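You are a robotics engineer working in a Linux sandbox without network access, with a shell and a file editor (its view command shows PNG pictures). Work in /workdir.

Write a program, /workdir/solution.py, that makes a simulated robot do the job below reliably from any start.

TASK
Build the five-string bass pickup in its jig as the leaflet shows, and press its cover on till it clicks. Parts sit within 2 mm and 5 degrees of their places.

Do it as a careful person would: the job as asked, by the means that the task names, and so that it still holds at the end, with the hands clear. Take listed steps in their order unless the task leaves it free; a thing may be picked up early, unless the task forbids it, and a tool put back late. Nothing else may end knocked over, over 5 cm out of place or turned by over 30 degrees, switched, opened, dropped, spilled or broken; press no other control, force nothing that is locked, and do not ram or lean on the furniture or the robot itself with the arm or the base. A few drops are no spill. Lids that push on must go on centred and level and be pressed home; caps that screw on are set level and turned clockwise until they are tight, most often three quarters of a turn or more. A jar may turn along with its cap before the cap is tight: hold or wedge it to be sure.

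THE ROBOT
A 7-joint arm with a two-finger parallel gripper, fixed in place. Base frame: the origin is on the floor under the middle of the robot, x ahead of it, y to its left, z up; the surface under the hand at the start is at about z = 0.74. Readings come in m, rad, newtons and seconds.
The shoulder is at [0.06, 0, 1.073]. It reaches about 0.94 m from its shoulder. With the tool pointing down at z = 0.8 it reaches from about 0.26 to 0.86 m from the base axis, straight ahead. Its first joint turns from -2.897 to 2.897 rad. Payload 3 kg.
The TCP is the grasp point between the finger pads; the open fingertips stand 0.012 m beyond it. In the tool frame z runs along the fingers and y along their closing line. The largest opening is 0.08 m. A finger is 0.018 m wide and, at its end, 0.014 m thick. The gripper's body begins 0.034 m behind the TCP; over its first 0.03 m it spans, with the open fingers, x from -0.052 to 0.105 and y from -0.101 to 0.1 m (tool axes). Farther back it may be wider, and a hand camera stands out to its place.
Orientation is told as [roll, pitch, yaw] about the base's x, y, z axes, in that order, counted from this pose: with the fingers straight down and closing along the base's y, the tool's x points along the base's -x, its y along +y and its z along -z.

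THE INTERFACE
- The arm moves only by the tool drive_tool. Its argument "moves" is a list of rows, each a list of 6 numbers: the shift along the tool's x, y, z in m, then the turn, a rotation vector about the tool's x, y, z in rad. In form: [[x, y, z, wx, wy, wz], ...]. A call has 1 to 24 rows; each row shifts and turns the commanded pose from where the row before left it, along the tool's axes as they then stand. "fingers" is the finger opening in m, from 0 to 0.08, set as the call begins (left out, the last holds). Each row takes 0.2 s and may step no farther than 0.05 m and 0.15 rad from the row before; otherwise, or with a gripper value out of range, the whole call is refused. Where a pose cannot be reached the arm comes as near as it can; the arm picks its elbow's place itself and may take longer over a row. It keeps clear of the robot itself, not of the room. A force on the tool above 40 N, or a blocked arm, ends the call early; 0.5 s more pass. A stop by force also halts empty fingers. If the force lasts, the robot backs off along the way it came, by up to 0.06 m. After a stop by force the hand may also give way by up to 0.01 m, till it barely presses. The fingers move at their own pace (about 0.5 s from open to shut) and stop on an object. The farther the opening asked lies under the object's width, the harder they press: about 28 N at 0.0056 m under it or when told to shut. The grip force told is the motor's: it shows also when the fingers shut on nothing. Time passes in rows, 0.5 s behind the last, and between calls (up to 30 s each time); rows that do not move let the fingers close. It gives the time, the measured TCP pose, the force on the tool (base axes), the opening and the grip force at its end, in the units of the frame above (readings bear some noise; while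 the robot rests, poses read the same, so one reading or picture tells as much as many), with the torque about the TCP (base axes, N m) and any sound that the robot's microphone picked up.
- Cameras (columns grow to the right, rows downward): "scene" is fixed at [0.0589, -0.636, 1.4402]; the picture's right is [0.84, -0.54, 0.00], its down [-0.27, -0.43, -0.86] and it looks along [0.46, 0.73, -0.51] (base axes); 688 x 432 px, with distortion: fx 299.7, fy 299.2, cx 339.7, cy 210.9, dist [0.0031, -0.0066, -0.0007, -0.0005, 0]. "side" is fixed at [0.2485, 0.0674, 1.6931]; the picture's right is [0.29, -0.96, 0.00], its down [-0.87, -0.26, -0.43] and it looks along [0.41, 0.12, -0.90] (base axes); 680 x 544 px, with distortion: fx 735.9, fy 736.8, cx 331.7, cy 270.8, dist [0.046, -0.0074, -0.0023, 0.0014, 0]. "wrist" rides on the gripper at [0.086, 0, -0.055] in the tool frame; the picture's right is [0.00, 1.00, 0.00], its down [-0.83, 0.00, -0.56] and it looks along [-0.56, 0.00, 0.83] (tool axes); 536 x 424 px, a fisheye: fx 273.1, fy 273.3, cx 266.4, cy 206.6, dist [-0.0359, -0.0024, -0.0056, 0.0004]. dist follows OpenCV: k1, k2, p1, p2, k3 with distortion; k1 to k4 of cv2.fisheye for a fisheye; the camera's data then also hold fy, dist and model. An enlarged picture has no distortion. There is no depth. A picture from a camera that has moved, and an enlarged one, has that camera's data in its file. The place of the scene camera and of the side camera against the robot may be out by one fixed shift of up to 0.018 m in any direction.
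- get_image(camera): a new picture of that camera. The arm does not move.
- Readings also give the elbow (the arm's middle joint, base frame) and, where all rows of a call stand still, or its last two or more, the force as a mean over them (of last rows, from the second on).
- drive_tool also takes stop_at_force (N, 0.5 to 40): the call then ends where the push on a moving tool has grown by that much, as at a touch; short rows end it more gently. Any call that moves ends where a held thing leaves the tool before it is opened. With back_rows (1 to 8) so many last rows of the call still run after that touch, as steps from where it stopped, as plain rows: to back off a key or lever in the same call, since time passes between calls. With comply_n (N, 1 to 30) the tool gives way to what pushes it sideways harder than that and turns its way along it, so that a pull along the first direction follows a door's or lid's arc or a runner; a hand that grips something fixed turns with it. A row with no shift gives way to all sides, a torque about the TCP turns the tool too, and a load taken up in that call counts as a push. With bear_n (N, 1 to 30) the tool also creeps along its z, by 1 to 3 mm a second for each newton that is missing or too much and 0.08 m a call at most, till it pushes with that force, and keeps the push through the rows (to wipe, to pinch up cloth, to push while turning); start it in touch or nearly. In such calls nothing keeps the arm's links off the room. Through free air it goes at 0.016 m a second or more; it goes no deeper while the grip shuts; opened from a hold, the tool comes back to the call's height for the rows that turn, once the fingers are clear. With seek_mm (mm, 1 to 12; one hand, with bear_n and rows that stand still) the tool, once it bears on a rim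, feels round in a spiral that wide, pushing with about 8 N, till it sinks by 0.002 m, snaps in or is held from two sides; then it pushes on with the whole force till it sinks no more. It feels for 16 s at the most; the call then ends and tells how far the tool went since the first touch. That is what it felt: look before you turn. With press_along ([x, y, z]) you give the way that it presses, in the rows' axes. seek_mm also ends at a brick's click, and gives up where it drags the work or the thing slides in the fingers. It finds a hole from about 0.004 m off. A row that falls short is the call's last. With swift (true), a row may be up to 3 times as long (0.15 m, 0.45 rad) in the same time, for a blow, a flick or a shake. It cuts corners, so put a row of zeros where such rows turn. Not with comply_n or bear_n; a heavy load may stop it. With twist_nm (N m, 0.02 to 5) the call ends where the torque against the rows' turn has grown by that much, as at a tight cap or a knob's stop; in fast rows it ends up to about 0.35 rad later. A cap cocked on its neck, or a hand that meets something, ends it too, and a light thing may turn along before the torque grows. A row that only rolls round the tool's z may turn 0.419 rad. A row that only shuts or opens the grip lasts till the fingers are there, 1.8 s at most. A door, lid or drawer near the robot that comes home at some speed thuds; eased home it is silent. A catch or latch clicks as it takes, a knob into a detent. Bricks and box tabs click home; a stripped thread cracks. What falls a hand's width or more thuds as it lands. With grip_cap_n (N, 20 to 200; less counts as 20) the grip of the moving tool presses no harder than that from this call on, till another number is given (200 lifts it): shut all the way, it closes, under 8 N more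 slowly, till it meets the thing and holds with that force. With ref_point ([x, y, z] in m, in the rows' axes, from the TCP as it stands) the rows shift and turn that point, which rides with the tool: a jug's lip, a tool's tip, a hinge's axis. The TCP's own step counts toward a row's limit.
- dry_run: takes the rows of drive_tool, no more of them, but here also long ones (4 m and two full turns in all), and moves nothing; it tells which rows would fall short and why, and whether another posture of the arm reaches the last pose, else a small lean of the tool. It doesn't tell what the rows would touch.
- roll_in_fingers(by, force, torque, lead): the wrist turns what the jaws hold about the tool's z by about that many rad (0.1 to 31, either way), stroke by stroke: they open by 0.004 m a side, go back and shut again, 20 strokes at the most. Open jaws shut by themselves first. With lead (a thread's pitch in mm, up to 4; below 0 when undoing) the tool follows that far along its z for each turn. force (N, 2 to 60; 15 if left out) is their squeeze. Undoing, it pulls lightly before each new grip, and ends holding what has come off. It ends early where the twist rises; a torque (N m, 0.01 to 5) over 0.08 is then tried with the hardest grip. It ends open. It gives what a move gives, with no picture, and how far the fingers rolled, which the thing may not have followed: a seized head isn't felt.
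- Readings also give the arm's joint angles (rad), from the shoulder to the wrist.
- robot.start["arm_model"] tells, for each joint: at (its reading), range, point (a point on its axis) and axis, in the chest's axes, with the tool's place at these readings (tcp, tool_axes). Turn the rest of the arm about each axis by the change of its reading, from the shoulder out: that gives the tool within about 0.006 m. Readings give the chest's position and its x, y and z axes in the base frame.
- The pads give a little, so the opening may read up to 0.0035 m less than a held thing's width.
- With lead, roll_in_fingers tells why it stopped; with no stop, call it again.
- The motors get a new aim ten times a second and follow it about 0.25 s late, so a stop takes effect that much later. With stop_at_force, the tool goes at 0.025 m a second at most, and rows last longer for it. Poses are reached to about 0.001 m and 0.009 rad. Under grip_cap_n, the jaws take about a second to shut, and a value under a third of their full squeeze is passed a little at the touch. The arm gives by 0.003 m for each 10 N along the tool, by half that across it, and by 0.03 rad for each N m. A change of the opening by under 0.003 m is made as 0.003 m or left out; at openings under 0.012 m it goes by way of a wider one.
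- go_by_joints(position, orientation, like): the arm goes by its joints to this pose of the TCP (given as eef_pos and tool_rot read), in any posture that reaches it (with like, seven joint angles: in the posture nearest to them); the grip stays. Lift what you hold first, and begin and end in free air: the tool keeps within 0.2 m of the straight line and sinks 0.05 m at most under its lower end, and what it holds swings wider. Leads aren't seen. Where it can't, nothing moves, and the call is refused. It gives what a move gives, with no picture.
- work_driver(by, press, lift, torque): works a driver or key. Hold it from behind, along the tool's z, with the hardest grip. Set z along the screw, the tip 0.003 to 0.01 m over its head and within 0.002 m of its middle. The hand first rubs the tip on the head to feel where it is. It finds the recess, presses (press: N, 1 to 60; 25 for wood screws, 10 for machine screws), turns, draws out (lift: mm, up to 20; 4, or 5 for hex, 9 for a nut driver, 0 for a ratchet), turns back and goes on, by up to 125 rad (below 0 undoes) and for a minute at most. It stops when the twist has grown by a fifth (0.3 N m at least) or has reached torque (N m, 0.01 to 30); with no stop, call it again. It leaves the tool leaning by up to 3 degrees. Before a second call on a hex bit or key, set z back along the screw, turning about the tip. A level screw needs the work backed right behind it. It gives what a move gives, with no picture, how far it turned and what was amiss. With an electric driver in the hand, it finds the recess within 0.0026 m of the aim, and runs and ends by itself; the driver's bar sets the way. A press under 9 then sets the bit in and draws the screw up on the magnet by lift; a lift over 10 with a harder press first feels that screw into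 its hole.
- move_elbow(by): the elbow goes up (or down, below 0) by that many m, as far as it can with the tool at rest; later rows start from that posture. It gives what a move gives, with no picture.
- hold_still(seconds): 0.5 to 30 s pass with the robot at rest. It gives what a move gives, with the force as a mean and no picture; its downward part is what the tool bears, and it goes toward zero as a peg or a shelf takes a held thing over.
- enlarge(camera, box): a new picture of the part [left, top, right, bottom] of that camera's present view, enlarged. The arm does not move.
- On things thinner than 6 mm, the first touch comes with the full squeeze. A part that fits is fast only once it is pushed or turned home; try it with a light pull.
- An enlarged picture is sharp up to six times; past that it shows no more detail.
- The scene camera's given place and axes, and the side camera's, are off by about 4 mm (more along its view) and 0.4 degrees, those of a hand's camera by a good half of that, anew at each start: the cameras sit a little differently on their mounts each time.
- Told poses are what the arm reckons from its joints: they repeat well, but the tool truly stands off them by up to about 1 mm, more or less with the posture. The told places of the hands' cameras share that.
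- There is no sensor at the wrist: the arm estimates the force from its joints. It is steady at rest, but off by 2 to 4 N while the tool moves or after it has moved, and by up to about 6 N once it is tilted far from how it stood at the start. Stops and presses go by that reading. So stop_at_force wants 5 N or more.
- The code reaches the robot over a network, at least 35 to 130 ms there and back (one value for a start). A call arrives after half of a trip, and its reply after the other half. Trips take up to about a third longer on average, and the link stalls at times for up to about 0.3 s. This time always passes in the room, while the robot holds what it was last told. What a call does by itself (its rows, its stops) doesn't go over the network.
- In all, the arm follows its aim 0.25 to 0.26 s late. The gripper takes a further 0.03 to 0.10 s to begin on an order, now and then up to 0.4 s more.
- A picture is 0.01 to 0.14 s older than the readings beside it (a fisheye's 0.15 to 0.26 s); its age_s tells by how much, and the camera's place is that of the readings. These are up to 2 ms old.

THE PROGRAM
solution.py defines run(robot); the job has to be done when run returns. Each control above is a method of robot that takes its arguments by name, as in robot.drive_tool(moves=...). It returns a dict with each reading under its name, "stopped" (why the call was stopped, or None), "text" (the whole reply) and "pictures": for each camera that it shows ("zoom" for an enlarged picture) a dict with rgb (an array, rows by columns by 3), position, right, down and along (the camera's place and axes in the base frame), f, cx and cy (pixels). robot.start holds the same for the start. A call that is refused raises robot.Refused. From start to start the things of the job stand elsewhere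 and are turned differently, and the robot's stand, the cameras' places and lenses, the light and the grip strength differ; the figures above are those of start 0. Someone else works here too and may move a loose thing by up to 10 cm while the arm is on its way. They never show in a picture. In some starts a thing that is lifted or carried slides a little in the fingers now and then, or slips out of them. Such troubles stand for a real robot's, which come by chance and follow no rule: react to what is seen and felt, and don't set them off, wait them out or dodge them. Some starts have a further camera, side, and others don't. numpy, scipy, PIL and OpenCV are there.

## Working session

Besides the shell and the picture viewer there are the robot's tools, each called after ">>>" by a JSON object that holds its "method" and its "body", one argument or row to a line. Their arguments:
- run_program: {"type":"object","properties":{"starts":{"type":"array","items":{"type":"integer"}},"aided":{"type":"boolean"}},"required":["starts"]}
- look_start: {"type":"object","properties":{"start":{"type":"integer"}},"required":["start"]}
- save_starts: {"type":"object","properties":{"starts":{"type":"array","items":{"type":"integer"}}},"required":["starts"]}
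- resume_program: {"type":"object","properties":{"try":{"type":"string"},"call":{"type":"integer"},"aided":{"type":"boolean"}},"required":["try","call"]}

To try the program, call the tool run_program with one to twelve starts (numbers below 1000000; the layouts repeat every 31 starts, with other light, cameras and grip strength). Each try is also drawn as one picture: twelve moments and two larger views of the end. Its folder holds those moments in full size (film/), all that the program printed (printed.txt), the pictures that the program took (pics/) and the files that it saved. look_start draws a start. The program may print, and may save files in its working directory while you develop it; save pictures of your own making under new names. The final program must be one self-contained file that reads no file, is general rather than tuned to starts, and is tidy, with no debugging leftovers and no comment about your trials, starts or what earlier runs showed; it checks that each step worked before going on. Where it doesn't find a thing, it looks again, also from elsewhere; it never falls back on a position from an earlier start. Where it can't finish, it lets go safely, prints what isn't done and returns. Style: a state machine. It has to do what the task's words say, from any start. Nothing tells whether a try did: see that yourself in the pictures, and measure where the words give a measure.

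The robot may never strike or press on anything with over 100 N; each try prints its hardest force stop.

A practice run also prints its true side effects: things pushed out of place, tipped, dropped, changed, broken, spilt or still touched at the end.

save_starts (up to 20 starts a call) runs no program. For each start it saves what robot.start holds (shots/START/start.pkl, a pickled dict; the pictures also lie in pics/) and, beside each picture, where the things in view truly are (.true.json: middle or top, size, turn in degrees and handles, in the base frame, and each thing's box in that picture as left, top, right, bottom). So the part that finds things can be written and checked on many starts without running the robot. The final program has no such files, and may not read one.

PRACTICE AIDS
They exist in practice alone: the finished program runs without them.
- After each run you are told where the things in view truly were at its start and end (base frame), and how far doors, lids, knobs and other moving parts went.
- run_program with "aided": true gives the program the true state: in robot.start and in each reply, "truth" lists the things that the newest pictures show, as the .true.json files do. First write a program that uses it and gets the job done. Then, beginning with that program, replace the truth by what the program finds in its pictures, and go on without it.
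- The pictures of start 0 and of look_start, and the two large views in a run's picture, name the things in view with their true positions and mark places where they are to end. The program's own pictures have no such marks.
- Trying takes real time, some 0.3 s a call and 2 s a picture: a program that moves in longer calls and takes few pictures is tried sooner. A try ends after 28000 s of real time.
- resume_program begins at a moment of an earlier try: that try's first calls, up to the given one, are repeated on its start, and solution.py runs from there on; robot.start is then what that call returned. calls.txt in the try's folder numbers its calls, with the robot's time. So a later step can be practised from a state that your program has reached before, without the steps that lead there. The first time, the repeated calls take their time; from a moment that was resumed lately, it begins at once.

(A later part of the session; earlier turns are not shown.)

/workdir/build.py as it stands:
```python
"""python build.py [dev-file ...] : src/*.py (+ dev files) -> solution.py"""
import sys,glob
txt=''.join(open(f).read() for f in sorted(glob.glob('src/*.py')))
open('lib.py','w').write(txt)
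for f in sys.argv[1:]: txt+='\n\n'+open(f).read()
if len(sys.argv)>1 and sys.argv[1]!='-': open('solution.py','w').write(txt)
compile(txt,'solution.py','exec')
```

```bash
cd /workdir && cat src/g_things.py src/h_plan.py
```

```text
# ---------------------------------------------------------------- finding the things on the table

class Thing:
    """Something at a pose. The hand keeps the margin (in mm) away from its sides."""

    def __init__(self, kind, T, agreement=1.0, margin=2, on_table=False, built=False):
        self.kind, self.shape, self.T = kind, SHAPES[kind], T
        self.agreement, self.margin, self.on_table, self.built = agreement, margin, on_table, built
        self.middle = apply(T, self.shape.middle)
        self.corners = apply(T, self.shape.corners)
        self.close_views = []
        self.presses, self.felt_home = 0, False

    @cached_property
    def height_map(self):
        """The first cell and the heights of its upper side, in cells of a millimetre."""
        low = np.floor(self.corners.min(axis=0)[:2] / MM).astype(int) - self.margin - 1
        high = np.ceil(self.corners.max(axis=0)[:2] / MM).astype(int) + self.margin + 1
        heights = self.shape.top(self.T, grid(low, high, 1) * MM).reshape(high[::-1] - low[::-1] + 1)
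        disc = cv2.getStructuringElement(cv2.MORPH_ELLIPSE, (2 * self.margin + 1,) * 2)
        return low, cv2.dilate(heights.astype(np.float32), disc)

    @property
    def merit(self):
        return self.agreement + 0.15 * self.on_table

    def surface(self, step=2 * MM):
        return upper_side(self.shape, self.T, step)

    def overlap(self, other):
        """The share of this thing's underside that lies inside or under the other."""
        height = SIDES.get(self.kind, 12) * MM
        points = 2 * apply(self.T, Z * height / 2) - self.surface()
        allowance = 2 * MM if self.kind == "pole" else max(0.42 * height, 4 * MM)
        return (other.shape.top(other.T, points[:, :2]) > points[:, 2] + allowance).mean()

    def bears(self, other):
        """Whether the other thing lies over this one."""
        points = self.surface()
        return (other.shape.top(other.T, points[:, :2]) > points[:, 2] + 2 * MM).sum() >= 4


# The ways in which each kind shows from above: its warmth (log red over blue) and lightness against
# the table, the share of its upper side that has this colour, and its attitudes (lift in mm, pitch
# and roll in degrees).
Look = namedtuple("Look", "warmth lightness share attitudes")
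FLAT = [(0, 0, 0), (7, 0, 0), (14, 0, 0)]
LOOKS = {
    "tray": [Look((0.5, 1.3), (-1.3, 0.0), 0.4, FLAT[:1])],
    "holder": [Look((0.5, 1.3), (-1.3, 0.0), 0.4, FLAT[:1])],
    "plate": [Look((0.9, 2.5), (-1.0, 1.2), 0.4, FLAT + [(0, 10, 0), (0, -10, 0), (0, 0, 16), (0, 0, -16)])],
    "cover": [Look((0.15, 0.6), (-2.0, 0.0), 0.5, FLAT + [(0, 10, 0), (0, -10, 0)])],
    "coil": [Look((0.25, 0.9), (0.1, 1.5), 0.4, FLAT + [(0, 13, 0), (0, -13, 0), (3, 0, 20), (3, 0, -20)]),
             Look((1.1, 2.6), (-1.1, 0.6), 0.4, [(0, 0, 90), (7, 0, 90), (0, 10, 90), (0, -10, 90)])],
    "magnet": [Look((0.17, 0.42), (-1.0, 0.1), 0.6,
                    FLAT + [(0, 0, 90)] + [(0, pitch, 0) for pitch in (-25, -13, 13, 25)])],
    "pole": [Look((0.05, 0.7), (0.0, 1.5), 0.45, FLAT),
             Look((0.1, 0.7), (-0.5, 1.5), 0.6, [(lift, 90, 0) for lift in (0, 7, 14)])],
}
LEAST_AGREEMENT = {"tray": 0.35, "holder": 0.4, "plate": 0.4, "cover": 0.45, "coil": 0.48, "magnet": 0.5, "pole": 0.42}
LEAFLET_SLOPE = np.radians(62)


def gap_between(a, b):
    return norm(a.surface(5 * MM)[:, None, :2] - b.surface(5 * MM)[:, :2]).min()


def blockers_of(things):
    return [(thing.shape, thing.T) for thing in things]


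def table_tone(views):
    return np.median(np.vstack([view.tones[::8, ::8].reshape(-1, 3) for view in views]), axis=0)


def looks_like(look, tones):
    """Which tones (counted from the table's) suit the look."""
    warmth, lightness = tones[..., 0] - tones[..., 2], tones.mean(axis=-1)
    return ((look.warmth[0] < warmth) & (warmth < look.warmth[1])
            & (look.lightness[0] < lightness) & (lightness < look.lightness[1]))


def views_of(views, point, count=4):
    """The views that show a point best."""
    offsets = [np.abs(view.project(point) / view.size - 0.5).max() for view in views]
    return [views[i] for i in np.argsort(offsets)[:count] if offsets[i] < 0.5]


def canonical(kind, T):
    """The same body, with the axes chosen among those that its symmetry allows.

    z points up; for a thing on its side y does, and for a lying pole y is level."""
    shape, axes = SHAPES[kind], T[:3, :3]
    if kind == "pole":
        axis = axes[:, 2] * (1 if axes[2, 2] >= 0 else -1)
        level = unit(np.cross(axis, X if axis[2] > 0.99 else Z))
        axes = np.c_[np.cross(level, axis), level, axis]
    elif kind in ("coil", "magnet") and axes[2, 1] + axes[2, 2] < 0:
        axes = axes * [1, -1, -1]
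    return pose(apply(T, shape.middle), axes) @ shift(*-shape.middle)


def settle_on_table(shape, T, table):
    """The nearest pose in which the shape lies square on the table."""
    face = np.abs(T[2, :3]).argmax()
    up = T[:3, face] * np.sign(T[2, face])
    level = turn(unit(np.cross(up, Z)) * np.arccos(min(up[2], 1))) @ pose(axes=T[:3, :3])
    level = shift(*apply(T, shape.middle) - apply(level, shape.middle)) @ level
    return shift(z=table - apply(level, shape.corners)[:, 2].min()) @ level


def fit_thing(kind, guess, views, table, others, reaches=(5, 3, 2)):
    """Fits a thing freely, but takes it to lie square on the table if that suits the views nearly as well."""
    shape, blockers = SHAPES[kind], blockers_of(others)
    tilt = 0.15 if abs(guess[2, 2]) < 0.9 else 0.01
    turns = np.array([tilt, tilt, 0.001] if kind == "pole" else [0.15, 0.05, 0.05])
    T, agreement = fit(shape, guess, views, np.r_[[3 * MM] * 3, turns], reaches, blockers)
    T = canonical(kind, T)
    square = settle_on_table(shape, T, table)
    if norm(apply(square, shape.corners) - apply(T, shape.corners)).max() < 10 * MM:
        upright = np.abs(square[2, :3])
        firm = np.r_[(3 - 2.7 * upright) * MM, 0.001 + turns * upright]
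        square, square_agreement = fit(shape, square, views, firm, reaches, blockers)
        propped = heights_of(others, apply(T, shape.points)[:, :2], table).max() > table
        if square_agreement > (0.95 if propped else 0.75) * agreement:
            return Thing(kind, settle_on_table(shape, square, table), square_agreement, on_table=True)
    return Thing(kind, T, agreement)


def find_leaflet(views, jig):
    """The leaflet, which leans back behind the jig: found by the bright edge at its foot."""
    strip = apply(jig, [(x, y, 0) for x in (-0.45, 0.45) for y in (0.1, 0.4)])
    relief = Relief(views, strip.min(axis=0), strip.max(axis=0), jig[2, 3], levels=1)
    lightness = np.clip((relief.tones - table_tone(views)).mean(axis=-1), 0, 0.6)
    places = apply(jig, grid((-0.18, 0.15), (0.18, 0.34), 2 * MM) @ np.eye(2, 3))
    foot = np.linspace(-0.21, 0.21, 85)[:, None] * X
    ends = np.outer([1, -1], np.linspace(0.213, 0.24, 10)).reshape(-1, 1) * X + 2 * MM * Y
    best, leaflet = 0.2, None
    for yaw in yaw_of(jig) + np.radians(np.arange(-12, 12.1, 0.5)):
        bands = [apply(turn(Z * yaw), foot + Y * side * MM) for side in (-5, -2, 2, 5)]
        scores = [-0.5, -0.5, 0.5, 0.5] @ np.array([relief.gather(lightness, b, places).mean(axis=1) for b in bands])
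        scores -= 0.15 * relief.gather(lightness, apply(turn(Z * yaw), ends), places).mean(axis=1)
        if scores.max() > best:
            best = scores.max()
            leaflet = Thing("leaflet", flat_pose(*places[scores.argmax()], yaw) @ turn(X * LEAFLET_SLOPE), margin=6)
    return leaflet


def heights_of(things, places, table):
    """The height of what is uppermost over each place (x, y)."""
    heights = np.full(len(places), table)
    for thing in things:
        corners = thing.corners[:, :2]
        near = ((places >= corners.min(axis=0)) & (places <= corners.max(axis=0))).all(axis=1)
        if near.any():
            heights[near] = np.maximum(heights[near], thing.shape.top(thing.T, places[near]))
    return heights


def supported(thing, known, table):
    """Whether the thing comes down to the table or to a known thing; it may lie on a thin unknown one."""
    corners = thing.corners
    lowest = corners[:, 2].min()
    below = heights_of(known, thing.surface()[:, :2], table).max()
    return table - 4 * MM < lowest < below + (4 if thing.kind == "pole" else 13) * MM


def colour_share(thing, look, views, tone, others):
    """The share of the thing's upper side, as far as it shows, that has the look's colour."""
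    points = thing.surface(1 * MM if thing.kind == "pole" else 3 * MM)
    tones = []
    for view in views:
        pixels = view.project(points)
        columns, rows = pixels[view.inside(pixels) & ~view.hidden(points, blockers_of(others))].astype(int).T
        tones.append(view.tones[rows, columns] - tone)
    return looks_like(look, np.vstack(tones)).sum() / max(sum(map(len, tones)), len(points) / 2)


def guesses_of(kind, look, relief, tone, known, region):
    """Poses at which a thing with this look may lie, the likeliest first."""
    shape = SHAPES[kind]
    places = relief.places(np.ones(relief.size[::-1], bool), 1)[:, :2]
    floor = heights_of(known, places, relief.table).reshape(relief.size[::-1]) - relief.table
    levels = np.arange(len(relief.shown))[:, None, None] * relief.LEVEL
    suits = np.array([looks_like(look, tones - tone) for tones in relief.tones])
    suits &= relief.shown & ((levels > floor + 3 * MM) | (floor < MM))
    attitudes = [resting(shape, *attitude) for attitude in look.attitudes]
    if kind in SEATS:
        tops = {round(SEATS[thing.kind][0][2, 3] / MM) + SIDES[thing.kind] for thing in known if thing.built}
        attitudes += [shift(z=top * MM) @ attitudes[0] for top in tops | {round(SEATS["plate"][0][2, 3] / MM)}]
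    if kind == "pole":
        suits &= levels < cv2.dilate(floor, np.ones((5, 5))) + apply(attitudes[0], shape.corners)[:, 2].max() + 3 * MM
    mask = cv2.blur(suits[1:].any(axis=0).astype(np.float32), (5, 5) if kind == "pole" else (9, 9)) > 0.3
    places = relief.places(mask & region(places).reshape(mask.shape), 1 if kind == "pole" else 2)
    if kind != "pole":
        yaws, turns = range(0, 180, 4), [0.15, 0.08, 0.03] if len(attitudes) > 1 else [0, 0, 0.03]
    else:
        yaws, turns = ([0], [0, 0, 0]) if look.attitudes is FLAT else (range(0, 180, 15), [0.15, 0.05, 0])
    for guess in scan(relief, shape, attitudes, places, np.radians(yaws), 8 * MM, suits):
        yield climb(relief, shape, guess, np.array([0.003, 0.002, 0.003, *turns]))


def find_things(kind, wanted, relief, tone, known, region):
    """Up to so many things of a kind, besides the known ones."""
    found = []
    for look in LOOKS[kind]:
        others = known + found
        if sum(thing.on_table or thing.agreement > 0.6 for thing in found) >= wanted:
            break
        for guess in itertools.islice(guesses_of(kind, look, relief, tone, others, region), 12 + 3 * wanted):
            views = views_of(relief.views, apply(guess, SHAPES[kind].middle))
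            if not views:
                continue
            thing = fit_thing(kind, guess, views, relief.table, others)
            views = views_of(relief.views, thing.middle)
            if (views and thing.agreement > LEAST_AGREEMENT[kind] and supported(thing, known, relief.table)
                    and colour_share(thing, look, views, tone, others) > look.share
                    and all(thing.overlap(other) < 0.5 for other in known)):
                found = best_apart(found + [thing], relief.views)
    return found[:wanted]


def best_apart(things, views):
    """The things by falling merit, without those that are another reading of a better one."""
    def same(a, b):
        view = views_of(views, a.middle, 1)[0]
        hulls = [cv2.convexHull(view.project(thing.corners).astype(np.float32)) for thing in (a, b)]
        return cv2.intersectConvexConvex(*hulls)[0] > 0.45 * min(map(cv2.contourArea, hulls))

    kept = []
    for thing in sorted(things, key=lambda thing: -thing.merit):
        if not any(same(thing, other) for other in kept):
            kept.append(thing)
    return kept


# ---------------------------------------------------------------- room for the hand

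class Ground:
    """The heights of the table and of the things on it."""

    SPAN = 700

    def __init__(self, jig, things):
        self.table = jig[2, 3]
        self.low = np.round(jig[:2, 3] / MM).astype(int) - self.SPAN
        self.heights = np.full((2 * self.SPAN,) * 2, self.table, np.float32)
        for thing in things:
            low, patch = thing.height_map
            x, y = low - self.low
            window = self.heights[y:y + patch.shape[0], x:x + patch.shape[1]]
            np.maximum(window, patch, out=window)

    def cells(self, points):
        x, y = np.clip(np.rint(points[:, :2] / MM).astype(int) - self.low, 0, 2 * self.SPAN - 1).T
        return y, x

    def under(self, points):
        return self.heights[self.cells(points)]

    def room(self, points):
        """How far the points could sink before one of them touches."""
        return (points[:, 2] - self.under(points)).min()

    def hand_room(self, tool, opening):
        return self.room(apply(tool, hand_points(round(opening, 3))))


def lean_of(tool):
    return np.arccos(np.clip(-tool[2, 2], -1, 1))


def strain_of(tool):
    """A cost for poses that the arm takes less easily; infinite for those it cannot take."""
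    radius, _, _, twist, _, inward = to_polar(tool)
    if not in_range(tool, 4 * MM) or lean_of(tool) > 0.8 or inward > 0.25 + 2 * max(radius - 0.35, 0):
        return np.inf
    return 3 * lean_of(tool) + 0.3 * abs(twist - MID_TWIST) + 60 * max(0.02 - spare_reach(tool), 0)


def route(start, goal, ground, body):
    """Poses that take the body (points in the tool frame) up, across and to just above the goal."""
    a, b = to_polar(start), to_polar(goal)
    for rise, pull in sorted(itertools.product((0, -0.015, 0.03, 0.07, 0.13), (0, 0.05, 0.12, 0.2)), key=norm):
        height = ground.table + 0.08 + rise
        vias = [from_polar([max(p[0] - back, min(p[0] + 0.02, 0.38)), p[1], max(p[2], height), *p[3:]])
                for p, back in ((a, 0), (a, pull), (b, pull), (b, 0))]
        across = [T for p, q in zip(vias, vias[1:]) for T in arc(p, q, 20 * MM)]
        least = min(12 * MM, *[ground.room(apply(T, body)) - 2 * MM for T in (vias[0], vias[-1])])
        if least > -2 * MM and all(spare_reach(T) > 0 and ground.room(apply(T, body)) > least for T in across):
            legs = [arc(p, q, 40 * MM) for p, q in zip(vias, vias[1:]) if not np.allclose(p, q)]
            return line(start, vias[0], 25 * MM) + [T for leg in [vias[:1], *legs] for T in leg + leg[-1:]]
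    raise Trouble("there is no clear way for the hand")


# ---------------------------------------------------------------- choosing grasps

# For each kind of part (mm): how deep the fingertips may go down its sides (the best first), how far
# above its seat it begins to enter, how far above its seat it may be let go, how well it has to be
# lined up, and the opening with which the fingertips press on it.
Handling = namedtuple("Handling", "depths entry drop play span")
HANDLING = {
    "plate": Handling((6, 4, 1.9), 7.0, 1.0, 0.7, 16),
    "magnet": Handling((5.2, 4.2, 3.4, 2.7), 4.4, 3.3, 0.35, 28),
    "coil": Handling((9, 6.5, 4.2, 3.2), 8.0, 5.5, 0.6, 50),
    "pole": Handling((7, 5.5), 12.0, 8.0, 0.35, 0),
    "cover": Handling((14, 10, 6), 23.0, 0.5, 0.6, 80),
}
RELEASE = 4 * MM
TIP_HALF = 6.5 * MM

# tool: where the hand shuts; opening: how it comes there; held: the part's pose in the tool frame.
Grasp = namedtuple("Grasp", "tool opening width held cost")
# tool: where the hand lets go; goal: the part's pose at rest; drop: how far above it that is.
Placing = namedtuple("Placing", "tool goal drop cost")


def is_toppled(thing):
    return thing.T[2, 2] < 0.7


def grasp_frame(thing):
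    """A frame in the middle of the part's upper side, x along it, with its length and its width."""
    length, width, height = thing.shape.high - thing.shape.low
    middle = thing.T @ shift(*thing.shape.middle)
    if not is_toppled(thing):
        return thing.T @ shift(z=SIDES[thing.kind] * MM), length, width
    if thing.kind == "pole":
        return middle @ turn(Y * np.pi / 2 * np.sign(thing.T[2, 0])) @ shift(z=width / 2), height, width
    return middle @ turn(-X * np.pi / 2) @ shift(z=width / 2), length, height


def fingertips_at(frame, x, y, depth, yaw, pitch):
    """The tool pose with the fingertips so deep under a place on the frame (in mm and degrees)."""
    yaw, pitch = np.radians([yaw, pitch])
    tip = frame @ shift(x * MM, y * MM, TIP_HALF * abs(np.sin(pitch)) - depth * MM)
    return tip @ turn(Z * yaw) @ turn(Y * pitch) @ pose(axes=DOWN) @ shift(z=-FINGERTIP)


def grasp_options(thing, easy):
    """(cost, width, x, y, depth, yaw, pitch) of the ways to take a part, the best first."""
    _, length, width = grasp_frame(thing)
    depths, yaws = HANDLING[thing.kind].depths, (0, 180)
    pitches = (-8, 0, 8) if easy else range(-32, 33, 8)
    offsets = [x for x in ((-16, 0, 16) if easy else range(-40, 41, 8)) if abs(x) * MM < length / 2 - 10 * MM]
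    lying_pole = thing.kind == "pole" and is_toppled(thing)
    if lying_pole:
        depths, offsets, pitches = (8.9, 7.2), (-6, -3, 0, 3, 6), (45,) if easy else (*pitches, 41, 45)
    elif thing.kind == "pole":
        offsets, yaws = (0,), range(0, 360, 15)
    elif is_toppled(thing):
        depths = (9, 6, 4)
    if easy:
        depths = depths[-1:] if thing.kind == "plate" else depths[:1]
    ways = [(abs(x) / 25, width, x, 0, yaw) for x in offsets for yaw in yaws]
    if lying_pole and not easy:
        ways += [(0.5 + abs(y) / 10, length, 0, y, yaw) for y in (0, -3, 3, -6, 6) for yaw in (90, 270)]
    return sorted((cost + abs(pitch) / 15 + 0.3 * rank, span, x, y, depth, yaw, pitch)
                  for cost, span, x, y, yaw in ways for pitch in pitches for rank, depth in enumerate(depths))


def way_in(tool):
    """The direction from which the hand comes down on a part: as upright as the fingers allow."""
    return unit(Z - tool[:3, 1] * tool[2, 1])


def grasps(thing, ground, easy=False):
    """Yields the grasps for which there is room, roughly the best first."""
    frame = grasp_frame(thing)[0]
    least_room = -0.7 * MM if thing.kind == "plate" else 0.3 * MM
    gaps = (22,) if easy else (14, 9, 5)
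    for cost, width, *place in grasp_options(thing, easy):
        tool = fingertips_at(frame, *place)
        cost += strain_of(tool)
        if cost == np.inf or ground.hand_room(tool, width) < least_room:
            continue
        above = shift(*way_in(tool) * 12 * MM) @ tool
        for gap in gaps:
            if all(ground.hand_room(T, width + gap * MM) > least_room for T in (tool, above)):
                yield Grasp(tool, width + gap * MM, width, inverse(tool) @ thing.T, cost + 10 / gap)
                break


def is_easy(kind, T, ground):
    """Whether a part that comes to rest at this pose has ample room to be taken."""
    thing = Thing(kind, canonical(kind, settle_on_table(SHAPES[kind], T, ground.table)))
    return ground.room(thing.surface()) > 1 * MM and any(grasps(thing, ground, easy=True))


def best_placing(held, width, goals, ground, most_drop):
    """The best way to bring a held part to one of the goals, or None."""
    best = None
    for goal in goals:
        tool = goal @ inverse(held)
        cost = strain_of(tool)
        if cost < (best.cost if best else np.inf):
            drop = max(0.0, 0.4 * MM - min(ground.hand_room(tool, width + gap) for gap in (0, RELEASE)))
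            if drop <= most_drop and (best is None or cost + 100 * drop < best.cost):
                best = Placing(shift(z=drop) @ tool, goal, drop, cost + 100 * drop)
    return best


def is_among(tool, tools):
    return any((np.abs(difference(tool, other)) < np.repeat([2 * MM, 0.06], 3)).all() for other in tools)


def best_grasp(part, goals, ground, most_drop, tried):
    """The best untried grasp with which the part can also be brought to one of the goals, or None."""
    untried = (grasp for grasp in grasps(part, ground) if not is_among(grasp.tool, tried))
    pairs = ((grasp, best_placing(grasp.held, grasp.width, goals, ground, most_drop)) for grasp in untried)
    good = (grasp._replace(cost=grasp.cost + placing.cost) for grasp, placing in pairs if placing)
    return min(itertools.islice(good, 50), key=lambda grasp: grasp.cost, default=None)


# ---------------------------------------------------------------- sliding and tipping a part

DRAG_STEP = 6 * MM


def presses(thing, ground):
    """(tool pose, opening) with which the fingertips rest on the part, one behind the other; the best first."""
    frame, length, _ = grasp_frame(thing)
    ways = [(0, HANDLING[thing.kind].span * MM, 0, 0)]
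    ways += [(1 + abs(x) / 10 + abs(askew) / 15, 0, x, askew)
             for x in (0, -12, 12, -22, 22) for askew in (0, -20, 20) if abs(x) * MM < length / 2]
    found = []
    for (cost, opening, x, askew), y, yaw, pitch in itertools.product(ways, (0, -4, 4), (90, 270), range(-40, 41, 5)):
        tool = fingertips_at(frame, x, y, 0, yaw + askew, pitch)
        cost += strain_of(tool) + abs(y) / 4
        if cost < np.inf and ground.hand_room(tool, opening) > 0:
            found.append((cost, tool, opening))
    return [way[1:] for way in sorted(found, key=lambda way: way[0])]


def drag_path(thing, tool, opening, ground):
    """The shortest way (level shifts) along which the part slides to where it is easy to take, or None."""
    underside = thing.surface(3 * MM) - Z * (SIDES[thing.kind] * MM - 2 * MM)
    underside[:, 2] = np.maximum(underside[:, 2], thing.corners[:, 2].min() + 2 * MM)

    def blocked(offset):
        points = underside + offset
        return (ground.under(points) > points[:, 2]).sum()

    queue, seen = [(0.0, [(0, 0)], blocked(0))], set()
    while queue:
        length, path, rubbing = heapq.heappop(queue)
        cell = path[-1]
        if cell in seen or len(path) > 26:
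            continue
        seen.add(cell)
        moved = shift(*np.multiply(cell, DRAG_STEP)) @ thing.T
        if rubbing == 0 and len(path) > 2 and is_easy(thing.kind, moved, ground):
            return np.array(path[1:]) * DRAG_STEP
        for dx, dy in itertools.product((-1, 0, 1), repeat=2):
            following = (cell[0] + dx, cell[1] + dy)
            offset = np.r_[following, 0] * DRAG_STEP
            hand = shift(*offset) @ tool
            if (following not in seen and blocked(offset) <= rubbing and in_range(hand, 2 * MM)
                    and ground.hand_room(hand, opening) > 0):
                cost = length + np.hypot(dx, dy) + 0.05 * blocked(offset)
                heapq.heappush(queue, (cost, path + [following], blocked(offset)))
    return None


def tipping_path(thing, ground):
    """For a part on its side: (tool poses, opening) with which the sloping fingertips bear on an upper
    edge and lean it over, till the part's foot slides out from under it. None if there is no room."""
    _, height, thickness = thing.shape.high - thing.shape.low
    opening, found = 20 * MM, []
    for side, facing, slope in itertools.product((0, np.pi), (0, np.pi), np.radians((24, 16))):
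        pivot = flat_pose(*thing.middle[:2], ground.table, yaw_of(thing.T) + side) @ shift(y=thickness / 2)
        fingers = turn(-X * slope) @ turn(Z * (np.pi / 2 + facing)) @ pose(axes=DOWN) @ shift(z=-FINGERTIP)
        tools = [pivot @ shift(0, 0.55 * height * np.sin(angle), height * np.cos(angle)) @ fingers
                 for angle in np.radians(range(0, 49, 4))]
        landing = apply(pivot, grid((-0.052, -thickness - height / 2), (0.052, height + 4 * MM), 2 * MM) @ np.eye(2, 3))
        if ground.under(landing).max() < ground.table + MM and all(ground.hand_room(T, opening) > MM for T in tools):
            found.append((max(map(strain_of, tools)) - 10 * slope, tools))
    cost, tools = min(found, key=lambda way: way[0], default=(np.inf, None))
    return (tools, opening) if cost < np.inf else None
```

```bash
cd /workdir && cat src/i_bench.py
```

```text
# ---------------------------------------------------------------- what is known of the bench

class Bench:
    """The jig, the parts built into it, and all that lies round it."""

    def __init__(self, jig):
        self.jig, self.table = jig, jig[2, 3]
        self.frame = Thing("jig", jig, margin=1)
        self.leaflet, self.stands, self.loose = [], [], []
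        self.built = {}
        self.empty_places = []
        self.tone = None

    def things(self, without=None):
        things = [self.frame, *self.leaflet, *self.stands, *self.built.values(), *self.loose]
        return [thing for thing in things if thing is not without]

    def ground(self, without=None):
        return Ground(self.jig, self.things(without))

    def near(self, point, without=None, distance=0.2):
        return [thing for thing in self.things(without) if norm(thing.middle - point) < distance]

    def free_seats(self, kind):
        return [index for index in range(len(SEATS[kind])) if (kind, index) not in self.built]

    def next_kind(self):
        return next((kind for kind in SEATS if self.free_seats(kind)), None)

    def last_kind(self):
        return list(self.built.values())[-1].kind

    def build(self, kind, index):
        self.built[kind, index] = Thing(kind, self.jig @ SEATS[kind][index], margin=1, built=True)

    def off_seat(self, kind, index, T):
        """How far the middle line of a part's upper side lies beside its place, and how far above or below."""
        reach = 0 if kind == "pole" else SHAPES[kind].high[0]
        ends = np.array([(x, 0, SIDES[kind] * MM) for x in (-reach, reach)])
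        found = apply(inverse(self.jig @ SEATS[kind][index]) @ T, ends)
        misses = found[found[:, 0].argsort()] - ends
        return norm(misses[:, :2]).max(), max(misses[:, 2], key=abs)

    def take_stock(self, views, along, before):
        """Finds afresh all that lies up to so far along the jig and before it."""
        def region(places):
            x, y = ((places - self.jig[:2, 3]) @ self.jig[:2, :2]).T
            return (np.abs(x) < along) & (-before < y) & (y < 0.24) & (norm(places - SHOULDER[:2]) < 0.92)

        leaflet = find_leaflet(views, self.jig)
        self.leaflet, self.stands, self.loose = [leaflet] if leaflet else self.leaflet, [], []
        bounds = apply(self.jig, [(x, y, 0) for x in (-along - 0.06, along + 0.06) for y in (-before - 0.03, 0.27)])
        relief = Relief(views, bounds.min(axis=0), bounds.max(axis=0), self.table, blockers=blockers_of(self.leaflet))
        self.tone = tone = table_tone(views)
        for kind in ("tray", "holder"):
            self.stands += find_things(kind, 1, relief, tone, self.things(), region)
        for kind in ("plate", "cover", "coil", "magnet", "pole"):
            wanted = len(self.free_seats(kind))
            doubts = [place for other, place in self.empty_places if other == kind]
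            found = find_things(kind, wanted + len(doubts), relief, tone, self.things(), region) if wanted else []
            found.sort(key=lambda thing: sum(0.12 for at in doubts if norm(thing.middle - at) < 8 * MM) - thing.merit)
            self.loose += found[:wanted]

    def search_near(self, part, views):
        """The part, if close views show it clearly within a few centimetres of where it was thought to be."""
        def region(places):
            return norm(places - part.middle[:2]) < 30 * MM

        relief = Relief(views, part.middle - 0.1, part.middle + 0.1, self.table)
        found = find_things(part.kind, 1, relief, self.tone, self.things(without=part), region)
        return next((thing for thing in found if thing.agreement > 0.55), None)

    def is_at_seat(self, kind, index, T, views):
        """Whether a part that the views show at this pose is in its seat, or straight above it."""
        beside, above = self.off_seat(kind, index, T)
        is_there = shows_pole(views, self.jig @ SEATS[kind][index]) if kind == "pole" else above > -2 * MM
        return beside < 2.5 * MM and is_there

    def is_down(self, kind, index, T):
        return self.off_seat(kind, index, T)[1] < 1.2 * MM

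    def sight_at_seat(self, kind, index, views):
        """The pose of the part that the views show in this seat or straight above it; None if they show none."""
        seat = self.jig @ SEATS[kind][index]
        steps = [(0, 0, z * MM, 0, 0, 0) for z in (0, 2.5, 5, 8, 12)]
        blockers = blockers_of(self.near(seat[:3, 3], without=self.built.get((kind, index)), distance=0.08))
        T, agreement = best_fit(kind, seat, views, spread_of(kind, 1.5 * MM, 0.05), 2 * MM, blockers, steps, 0.6)
        return T if agreement > 0.3 and self.is_at_seat(kind, index, T, views) else None

    def note_poles_in_holes(self, views):
        """Counts poles as built that show in holes thought to be empty. Tells whether there were any."""
        views = views_of(views, self.frame.middle)
        free = self.free_seats("pole") if views and self.next_kind() == "pole" else []
        filled = [index for index in free if self.sight_at_seat("pole", index, views) is not None]
        for index in filled:
            self.build("pole", index)
        return bool(filled)

    def is_on_work(self, thing):
        """Whether a loose thing lies where the pickup is built."""
        points = apply(inverse(self.jig), thing.surface())
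        return (np.abs(points[:, :2]) < [54 * MM, 27 * MM]).all(axis=1).any()

    def uppermost(self, thing):
        """The thing itself, or the loose thing that has to come off it first."""
        return next((other for other in self.loose if other is not thing and thing.bears(other)
                     and other.middle[2] > thing.middle[2]), thing)

    def seat_goals(self, kind):
        """The poses that the next part of this kind may take in the jig."""
        yaws = np.radians(range(0, 360, 15) if kind == "pole" else (0, 180))
        seat = self.jig @ SEATS[kind][self.free_seats(kind)[0]]
        return [seat @ turn(Z * yaw) for yaw in yaws]

    def table_goals(self, part, ground, attitudes):
        """Poses, in these attitudes, at which the part has room all round it on the table."""
        places = apply(self.jig, grid((-0.3, -0.24), (0.3, 0.12), 15 * MM) @ np.eye(2, 3))
        places = places[np.abs(norm((places - SHOULDER)[:, :2]) - 0.56) < 0.16]
        gaps = cv2.distanceTransform((ground.heights < self.table + MM).astype(np.uint8), cv2.DIST_L2, 3) * MM
        ample = (120 if part.kind == "pole" else 45) * MM
        goals = []
        for yaw in np.radians(range(0, 360, 30)):
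            outline = apply(turn(Z * yaw) @ attitudes[0], part.shape.points[::10])
            room = gaps[ground.cells((places[:, None] + outline).reshape(-1, 3))].reshape(len(places), -1).min(axis=1)
            best = np.argmax(np.minimum(room, ample) - 0.03 * norm(places - part.middle))
            spot = flat_pose(*places[best], yaw)
            if is_easy(part.kind, spot @ attitudes[0], ground):
                goals += [(room[best], spot @ attitude) for attitude in attitudes]
        most = max((room for room, _ in goals), default=0)
        return [goal for room, goal in goals if room > min(0.7 * most, 35 * MM)]


# ---------------------------------------------------------------- close looks

def reaches_in(view, point, doubt):
    """How far (in pixels, pass by pass) edges are sought for a thing that may be off by doubt."""
    first = doubt * view.focal / norm(view.camera[:3, 3] - point)
    return np.geomspace(max(first, 4), 2, 4)


def spread_of(kind, doubt, angle):
    return np.r_[np.full(3, doubt), angle, angle, 0.001 if kind == "pole" else angle]


def best_fit(kind, guess, views, spread, doubt, blockers, steps=((0,) * 6,), enough=0.7):
    """The best fit that is reached from the guess or from some steps away from it."""
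    best = guess, 0.0
    for step in steps:
        start = nudged(guess, np.asarray(step, float))
        reaches = reaches_in(views[-1], guess[:3, 3], doubt)
        found = fit(SHAPES[kind], start, views, spread, reaches, blockers)
        best = found if found[1] > best[1] + 0.04 else best
        if best[1] > enough:
            break
    return best


def vantages(eye, point, ground, twists):
    """Tool poses from which the hand camera looks down on a point, the best first."""
    azimuth = np.arctan2(*(point - SHOULDER)[1::-1])
    for distance, pitch, twist in itertools.product((0.2, 0.28), (15, 0, -15, -28), twists):
        yaw = azimuth + np.radians(twist)
        stand = eye.stand_off(point, distance, yaw, apply(turn(Z * yaw), Y * np.radians(pitch)))
        if strain_of(stand) < np.inf and ground.hand_room(stand, 0.08) > 25 * MM:
            yield stand


def shows_pole(views, seat):
    """Whether a pole's end shows at this seat: it is as bright as the coil round it, and an empty hole is dark."""
    def lightness(points):
        pixels = [np.clip(view.project(apply(seat, points)), 0, view.size - 1).astype(int) for view in views]
        return np.median([view.tones[at[:, 1], at[:, 0]].mean(axis=1) for view, at in zip(views, pixels)])

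    end, coil = np.array([circle(0, 0, SIDES["coil"] + 2.5, 2), circle(0, 0, SIDES["coil"], 7.5)]) * MM
    return lightness(end) > lightness(coil) - 0.7


def is_borne_out(thing):
    """Whether close views agree well enough with a thing.

    A pole's plain sides may fade into the table, whereas the work is full of round edges that mimic one."""
    if thing.kind == "pole":
        return thing.agreement > (0.3 if thing.on_table else 0.55)
    return thing.agreement > 0.4


def seen_again(part, guess, views, bench):
    """The part as close views show it, near the guess."""
    others = bench.near(part.middle, without=part)
    reaches = reaches_in(views[0], part.middle, 3 * MM)
    best = None
    for x, y in ((0, 0), (4, 0), (-4, 0), (0, 4), (0, -4)):
        thing = fit_thing(part.kind, shift(x * MM, y * MM) @ guess, views, bench.table, others, reaches)
        best = thing if best is None or thing.agreement > best.agreement else best
        if best.agreement > 0.7:
            break
    return best
```

```bash
cd /workdir && python build.py && cp lib.py solution.py && wc -l solution.py && grep -nE "open\(|pickle|truth|savez|imwrite|print\(" solution.py; python -c "import solution; print('ok')"; md5sum solution.py; python -m pyflakes solution.py 2>/dev/null | head
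```

```text
1901 solution.py
1833:            print("Not done:", ", ".join([*undone, "the cover has not clicked"]))
1834:            print("Last trouble:", self.setbacks[-1] if self.setbacks else "too many steps")
1836:            print("The pickup is built and its cover has clicked home.")
ok
8f2bc9035d92034038ba9043dc1e9968  solution.py
```

>>> {"method": "run_program", "body": {
  "starts": [239,240,241,242,243,244],
  "aided": false
}}

```text
start 239: the program ran to its end; ended at 908 s after 537 calls; force stops 0; side effects: none; picture: runs/033_start239/film.png
truly, at the start (base frame, m): brass baseplate middle [0.458, 0.409, 0.763], turned -94.0 degrees; bar magnet middle [0.481, 0.574, 0.743], turned 53.0 degrees; pickup coil middle [0.673, 0.378, 0.746], turned 161.0 degrees; bar magnet middle [0.788, 0.363, 0.743], turned -159.0 degrees; pickup coil middle [0.527, 0.509, 0.761], turned 165.0 degrees; steel pole middle [0.492, 0.204, 0.748], turned -157.0 degrees; steel pole middle [0.454, 0.254, 0.748], turned -64.0 degrees; steel pole middle [0.486, 0.309, 0.748], turned -79.0 degrees; steel pole middle [0.51, 0.285, 0.748], turned 61.0 degrees; steel pole middle [0.82, 0.205, 0.748], turned -108.0 degrees; steel pole middle [0.621, 0.486, 0.748], turned 21.0 degrees; steel pole middle [0.568, 0.424, 0.748], turned -106.0 degrees; steel pole middle [0.815, 0.163, 0.748], turned -37.0 degrees; steel pole middle [0.634, 0.445, 0.748], turned 122.0 degrees; steel pole middle [0.758, 0.048, 0.748], turned -19.0 degrees; pickup cover middle [0.916, 0.229, 0.75], turned -61.0 degrees
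truly, at the end (base frame, m): brass baseplate middle [0.593, 0.324, 0.77], turned -45.0 degrees; bar magnet middle [0.585, 0.316, 0.767], turned 135.0 degrees; pickup coil middle [0.601, 0.332, 0.776], turned 135.0 degrees; bar magnet middle [0.601, 0.332, 0.767], turned -45.0 degrees; pickup coil middle [0.585, 0.316, 0.776], turned 135.0 degrees; steel pole middle [0.56, 0.341, 0.778], turned -156.0 degrees; steel pole middle [0.626, 0.307, 0.778], turned -34.0 degrees; steel pole middle [0.601, 0.332, 0.778], turned -47.0 degrees; steel pole middle [0.576, 0.357, 0.778], turned 60.0 degrees; steel pole middle [0.585, 0.316, 0.778], turned -94.0 degrees; steel pole middle [0.572, 0.328, 0.778], turned 21.0 degrees; steel pole middle [0.589, 0.344, 0.778], turned -90.0 degrees; steel pole middle [0.597, 0.303, 0.778], turned -24.0 degrees; steel pole middle [0.613, 0.319, 0.778], turned 138.0 degrees; steel pole middle [0.609, 0.291, 0.778], turned 29.0 degrees; pickup cover middle [0.593, 0.324, 0.774], turned -45.0 degrees
The pickup is built and its cover has clicked home.

start 240: the program ran to its end; ended at 831 s after 496 calls; force stops 0; side effects: none; picture: runs/033_start240/film.png
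truly, at the start (base frame, m): brass baseplate middle [0.422, 0.49, 0.758], turned 139.0 degrees; bar magnet middle [0.349, 0.41, 0.743], turned -164.0 degrees; pickup coil middle [0.621, 0.482, 0.746], turned -124.0 degrees; bar magnet middle [0.648, 0.256, 0.757], turned -105.0 degrees; pickup coil middle [0.504, 0.627, 0.746], turned 64.0 degrees; steel pole middle [0.361, 0.303, 0.748], turned 143.0 degrees; steel pole middle [0.686, 0.346, 0.748], turned -103.0 degrees; steel pole middle [0.692, 0.401, 0.748], turned -55.0 degrees; steel pole middle [0.716, 0.305, 0.748], turned -82.0 degrees; steel pole middle [0.827, 0.249, 0.748], turned 127.0 degrees; steel pole middle [0.735, 0.37, 0.748], turned -46.0 degrees; steel pole middle [0.78, 0.304, 0.748], turned 88.0 degrees; steel pole middle [0.547, 0.224, 0.748], turned 175.0 degrees; steel pole middle [0.515, 0.281, 0.748], turned 141.0 degrees; steel pole middle [0.795, 0.364, 0.748], turned -25.0 degrees; pickup cover middle [0.459, 0.168, 0.75], turned -58.0 degrees
truly, at the end (base frame, m): brass baseplate middle [0.593, 0.324, 0.77], turned 135.0 degrees; bar magnet middle [0.585, 0.316, 0.767], turned -45.0 degrees; pickup coil middle [0.602, 0.332, 0.776], turned -45.0 degrees; bar magnet middle [0.601, 0.333, 0.767], turned -45.0 degrees; pickup coil middle [0.585, 0.316, 0.776], turned 135.0 degrees; steel pole middle [0.597, 0.303, 0.778], turned 123.0 degrees; steel pole middle [0.589, 0.345, 0.778], turned -68.0 degrees; steel pole middle [0.626, 0.308, 0.778], turned -21.0 degrees; steel pole middle [0.614, 0.32, 0.778], turned -36.0 degrees; steel pole middle [0.609, 0.29, 0.778], turned 171.0 degrees; steel pole middle [0.56, 0.341, 0.778], turned -30.0 degrees; steel pole middle [0.572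, 0.328, 0.778], turned 104.0 degrees; steel pole middle [0.601, 0.332, 0.778], turned -155.0 degrees; steel pole middle [0.577, 0.357, 0.778], turned 142.0 degrees; steel pole middle [0.585, 0.316, 0.778], turned 19.0 degrees; pickup cover middle [0.593, 0.324, 0.774], turned -45.0 degrees
The pickup is built and its cover has clicked home.

start 241: the program ran to its end; ended at 1046 s after 640 calls; force stops 0; side effects: none; picture: runs/033_start241/film.png
truly, at the start (base frame, m): brass baseplate middle [0.506, 0.231, 0.748], turned -47.0 degrees; bar magnet middle [0.517, 0.361, 0.743], turned -139.0 degrees; pickup coil middle [0.789, 0.277, 0.746], turned 25.0 degrees; bar magnet middle [0.646, 0.11, 0.757], turned -83.0 degrees; pickup coil middle [0.704, 0.422, 0.757], turned 8.0 degrees; steel pole middle [0.561, 0.309, 0.748], turned 154.0 degrees; steel pole middle [0.747, 0.028, 0.748], turned 152.0 degrees; steel pole middle [0.77, 0.152, 0.748], turned -17.0 degrees; steel pole middle [0.7, 0.345, 0.748], turned -35.0 degrees; steel pole middle [0.784, 0.224, 0.748], turned 59.0 degrees; steel pole middle [0.613, 0.319, 0.748], turned 159.0 degrees; steel pole middle [0.667, 0.351, 0.748], turned -156.0 degrees; steel pole middle [0.742, 0.13, 0.748], turned -147.0 degrees; steel pole middle [0.539, 0.115, 0.748], turned 38.0 degrees; steel pole middle [0.57, 0.119, 0.748], turned 155.0 degrees; pickup cover middle [0.854, -0.026, 0.75], turned -162.0 degrees
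truly, at the end (base frame, m): brass baseplate middle [0.648, 0.211, 0.77], turned -90.0 degrees; bar magnet middle [0.637, 0.211, 0.767], turned -90.0 degrees; pickup coil middle [0.66, 0.211, 0.776], turned 90.0 degrees; bar magnet middle [0.659, 0.211, 0.767], turned -90.0 degrees; pickup coil middle [0.637, 0.211, 0.776], turned 90.0 degrees; steel pole middle [0.66, 0.211, 0.778], turned 138.0 degrees; steel pole middle [0.637, 0.194, 0.778], turned 151.0 degrees; steel pole middle [0.637, 0.176, 0.778], turned -100.0 degrees; steel pole middle [0.637, 0.246, 0.778], turned -61.0 degrees; steel pole middle [0.66, 0.193, 0.778], turned 59.0 degrees; steel pole middle [0.637, 0.211, 0.778], turned 128.0 degrees; steel pole middle [0.66, 0.175, 0.778], turned -142.0 degrees; steel pole middle [0.66, 0.228, 0.778], turned -134.0 degrees; steel pole middle [0.637, 0.228, 0.778], turned 23.0 degrees; steel pole middle [0.66, 0.246, 0.778], turned 171.0 degrees; pickup cover middle [0.648, 0.211, 0.774], turned -90.0 degrees
The pickup is built and its cover has clicked home.

start 242: the program ran to its end; ended at 2841 s after 1722 calls; force stops 0; side effects: none; picture: runs/033_start242/film.png
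truly, at the start (base frame, m): brass baseplate middle [0.624, 0.053, 0.757], turned 0.0 degrees; bar magnet middle [0.778, -0.024, 0.746], turned 94.0 degrees; pickup coil middle [0.685, -0.064, 0.746], turned -169.0 degrees; bar magnet middle [0.544, -0.188, 0.755], turned -139.0 degrees; pickup coil middle [0.683, -0.228, 0.754], turned -32.0 degrees; steel pole middle [0.52, -0.263, 0.748], turned -70.0 degrees; steel pole middle [0.644, -0.489, 0.748], turned 144.0 degrees; steel pole middle [0.398, -0.153, 0.748], turned 5.0 degrees; steel pole middle [0.539, -0.349, 0.756], turned 22.0 degrees; steel pole middle [0.448, -0.335, 0.748], turned 136.0 degrees; steel pole middle [0.443, -0.172, 0.748], turned 102.0 degrees; steel pole middle [0.48, -0.13, 0.748], turned 114.0 degrees; steel pole middle [0.697, -0.285, 0.748], turned 114.0 degrees; steel pole middle [0.688, -0.154, 0.748], turned -90.0 degrees; steel pole middle [0.555, -0.093, 0.748], turned 19.0 degrees; pickup cover middle [0.711, -0.386, 0.75], turned 88.0 degrees
truly, at the end (base frame, m): brass baseplate middle [0.598, -0.189, 0.77], turned 90.0 degrees; bar magnet middle [0.587, -0.189, 0.767], turned 90.0 degrees; pickup coil middle [0.586, -0.189, 0.776], turned -90.0 degrees; bar magnet middle [0.61, -0.189, 0.767], turned -90.0 degrees; pickup coil middle [0.61, -0.189, 0.776], turned 90.0 degrees; steel pole middle [0.61, -0.189, 0.778], turned -24.0 degrees; steel pole middle [0.586, -0.207, 0.778], turned -170.0 degrees; steel pole middle [0.586, -0.172, 0.778], turned 19.0 degrees; steel pole middle [0.539, -0.349, 0.756], turned 22.0 degrees; steel pole middle [0.586, -0.189, 0.778], turned -178.0 degrees; steel pole middle [0.586, -0.154, 0.778], turned 114.0 degrees; steel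 pole middle [0.61, -0.206, 0.778], turned 145.0 degrees; steel pole middle [0.61, -0.224, 0.778], turned 159.0 degrees; steel pole middle [0.61, -0.154, 0.778], turned -90.0 degrees; steel pole middle [0.61, -0.172, 0.778], turned 5.0 degrees; pickup cover middle [0.711, -0.386, 0.75], turned 88.0 degrees
Not done: 1 x pole not fitted, 1 x cover not fitted, the cover has not clicked
Last trouble: the pole is not where it was seen

start 243: the program ran to its end; ended at 853 s after 488 calls; force stops 0; side effects: none; picture: runs/033_start243/film.png
truly, at the start (base frame, m): brass baseplate middle [0.335, 0.469, 0.757], turned 21.0 degrees; bar magnet middle [0.241, 0.517, 0.743], turned -87.0 degrees; pickup coil middle [0.524, 0.5, 0.746], turned 140.0 degrees; bar magnet middle [0.428, 0.334, 0.743], turned 101.0 degrees; pickup coil middle [0.451, 0.776, 0.746], turned 17.0 degrees; steel pole middle [0.56, 0.144, 0.748], turned -1.0 degrees; steel pole middle [0.63, 0.379, 0.748], turned 36.0 degrees; steel pole middle [0.542, 0.213, 0.748], turned 155.0 degrees; steel pole middle [0.706, 0.256, 0.748], turned -57.0 degrees; steel pole middle [0.392, 0.42, 0.748], turned 156.0 degrees; steel pole middle [0.558, 0.535, 0.748], turned -37.0 degrees; steel pole middle [0.534, 0.553, 0.748], turned 100.0 degrees; steel pole middle [0.511, 0.59, 0.748], turned 124.0 degrees; steel pole middle [0.365, 0.217, 0.748], turned -3.0 degrees; steel pole middle [0.578, 0.444, 0.748], turned -61.0 degrees; pickup cover middle [0.738, 0.341, 0.75], turned -34.0 degrees
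truly, at the end (base frame, m): brass baseplate middle [0.451, 0.466, 0.77], turned 135.0 degrees; bar magnet middle [0.443, 0.458, 0.767], turned -45.0 degrees; pickup coil middle [0.459, 0.474, 0.776], turned 135.0 degrees; bar magnet middle [0.459, 0.474, 0.767], turned 135.0 degrees; pickup coil middle [0.443, 0.458, 0.776], turned -45.0 degrees; steel pole middle [0.468, 0.433, 0.778], turned 30.0 degrees; steel pole middle [0.418, 0.482, 0.778], turned 52.0 degrees; steel pole middle [0.443, 0.458, 0.778], turned 170.0 degrees; steel pole middle [0.455, 0.445, 0.778], turned -29.0 degrees; steel pole middle [0.434, 0.499, 0.778], turned 171.0 degrees; steel pole middle [0.459, 0.474, 0.778], turned -22.0 degrees; steel pole middle [0.447, 0.486, 0.778], turned 115.0 degrees; steel pole middle [0.484, 0.449, 0.778], turned 121.0 degrees; steel pole middle [0.43, 0.47, 0.778], turned 11.0 degrees; steel pole middle [0.471, 0.462, 0.778], turned -46.0 degrees; pickup cover middle [0.451, 0.466, 0.774], turned -45.0 degrees
The pickup is built and its cover has clicked home.

start 244: the program ran to its end; ended at 3241 s after 1898 calls; force stops 0; side effects: none; picture: runs/033_start244/film.png
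truly, at the start (base frame, m): brass baseplate middle [0.61, 0.038, 0.748], turned -3.0 degrees; bar magnet middle [0.548, -0.118, 0.752], turned -150.0 degrees; pickup coil middle [0.75, -0.069, 0.761], turned 106.0 degrees; bar magnet middle [0.54, -0.248, 0.754], turned -31.0 degrees; pickup coil middle [0.577, -0.063, 0.756], turned 179.0 degrees; steel pole middle [0.668, -0.42, 0.748], turned -128.0 degrees; steel pole middle [0.663, -0.272, 0.748], turned 4.0 degrees; steel pole middle [0.667, -0.521, 0.748], turned 31.0 degrees; steel pole middle [0.686, -0.167, 0.748], turned 97.0 degrees; steel pole middle [0.463, -0.371, 0.748], turned 111.0 degrees; steel pole middle [0.505, -0.194, 0.748], turned -125.0 degrees; steel pole middle [0.601, -0.411, 0.756], turned -129.0 degrees; steel pole middle [0.422, -0.316, 0.748], turned -169.0 degrees; steel pole middle [0.492, -0.299, 0.748], turned 24.0 degrees; steel pole middle [0.645, -0.372, 0.748], turned 152.0 degrees; pickup cover middle [0.733, -0.273, 0.75], turned 87.0 degrees
truly, at the end (base frame, m): brass baseplate middle [0.598, -0.24, 0.77], turned 90.0 degrees; bar magnet middle [0.587, -0.24, 0.767], turned -90.0 degrees; pickup coil middle [0.61, -0.24, 0.776], turned 90.0 degrees; bar magnet middle [0.61, -0.239, 0.767], turned 90.0 degrees; pickup coil middle [0.587, -0.239, 0.776], turned -90.0 degrees; steel pole middle [0.586, -0.239, 0.778], turned -99.0 degrees; steel pole middle [0.61, -0.205, 0.778], turned 18.0 degrees; steel pole middle [0.587, -0.257, 0.778], turned 54.0 degrees; steel pole middle [0.61, -0.24, 0.778], turned 142.0 degrees; steel pole middle [0.587, -0.204, 0.778], turned 142.0 degrees; steel pole middle [0.61, -0.222, 0.778], turned -81.0 degrees; steel pole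 middle [0.601, -0.411, 0.756], turned -129.0 degrees; steel pole middle [0.586, -0.221, 0.778], turned -153.0 degrees; steel pole middle [0.61, -0.257, 0.778], turned 68.0 degrees; steel pole middle [0.61, -0.275, 0.778], turned -158.0 degrees; pickup cover middle [0.733, -0.273, 0.75], turned 87.0 degrees
Not done: 1 x pole not fitted, 1 x cover not fitted, the cover has not clicked
Last trouble: the pole is not where it was seen
```

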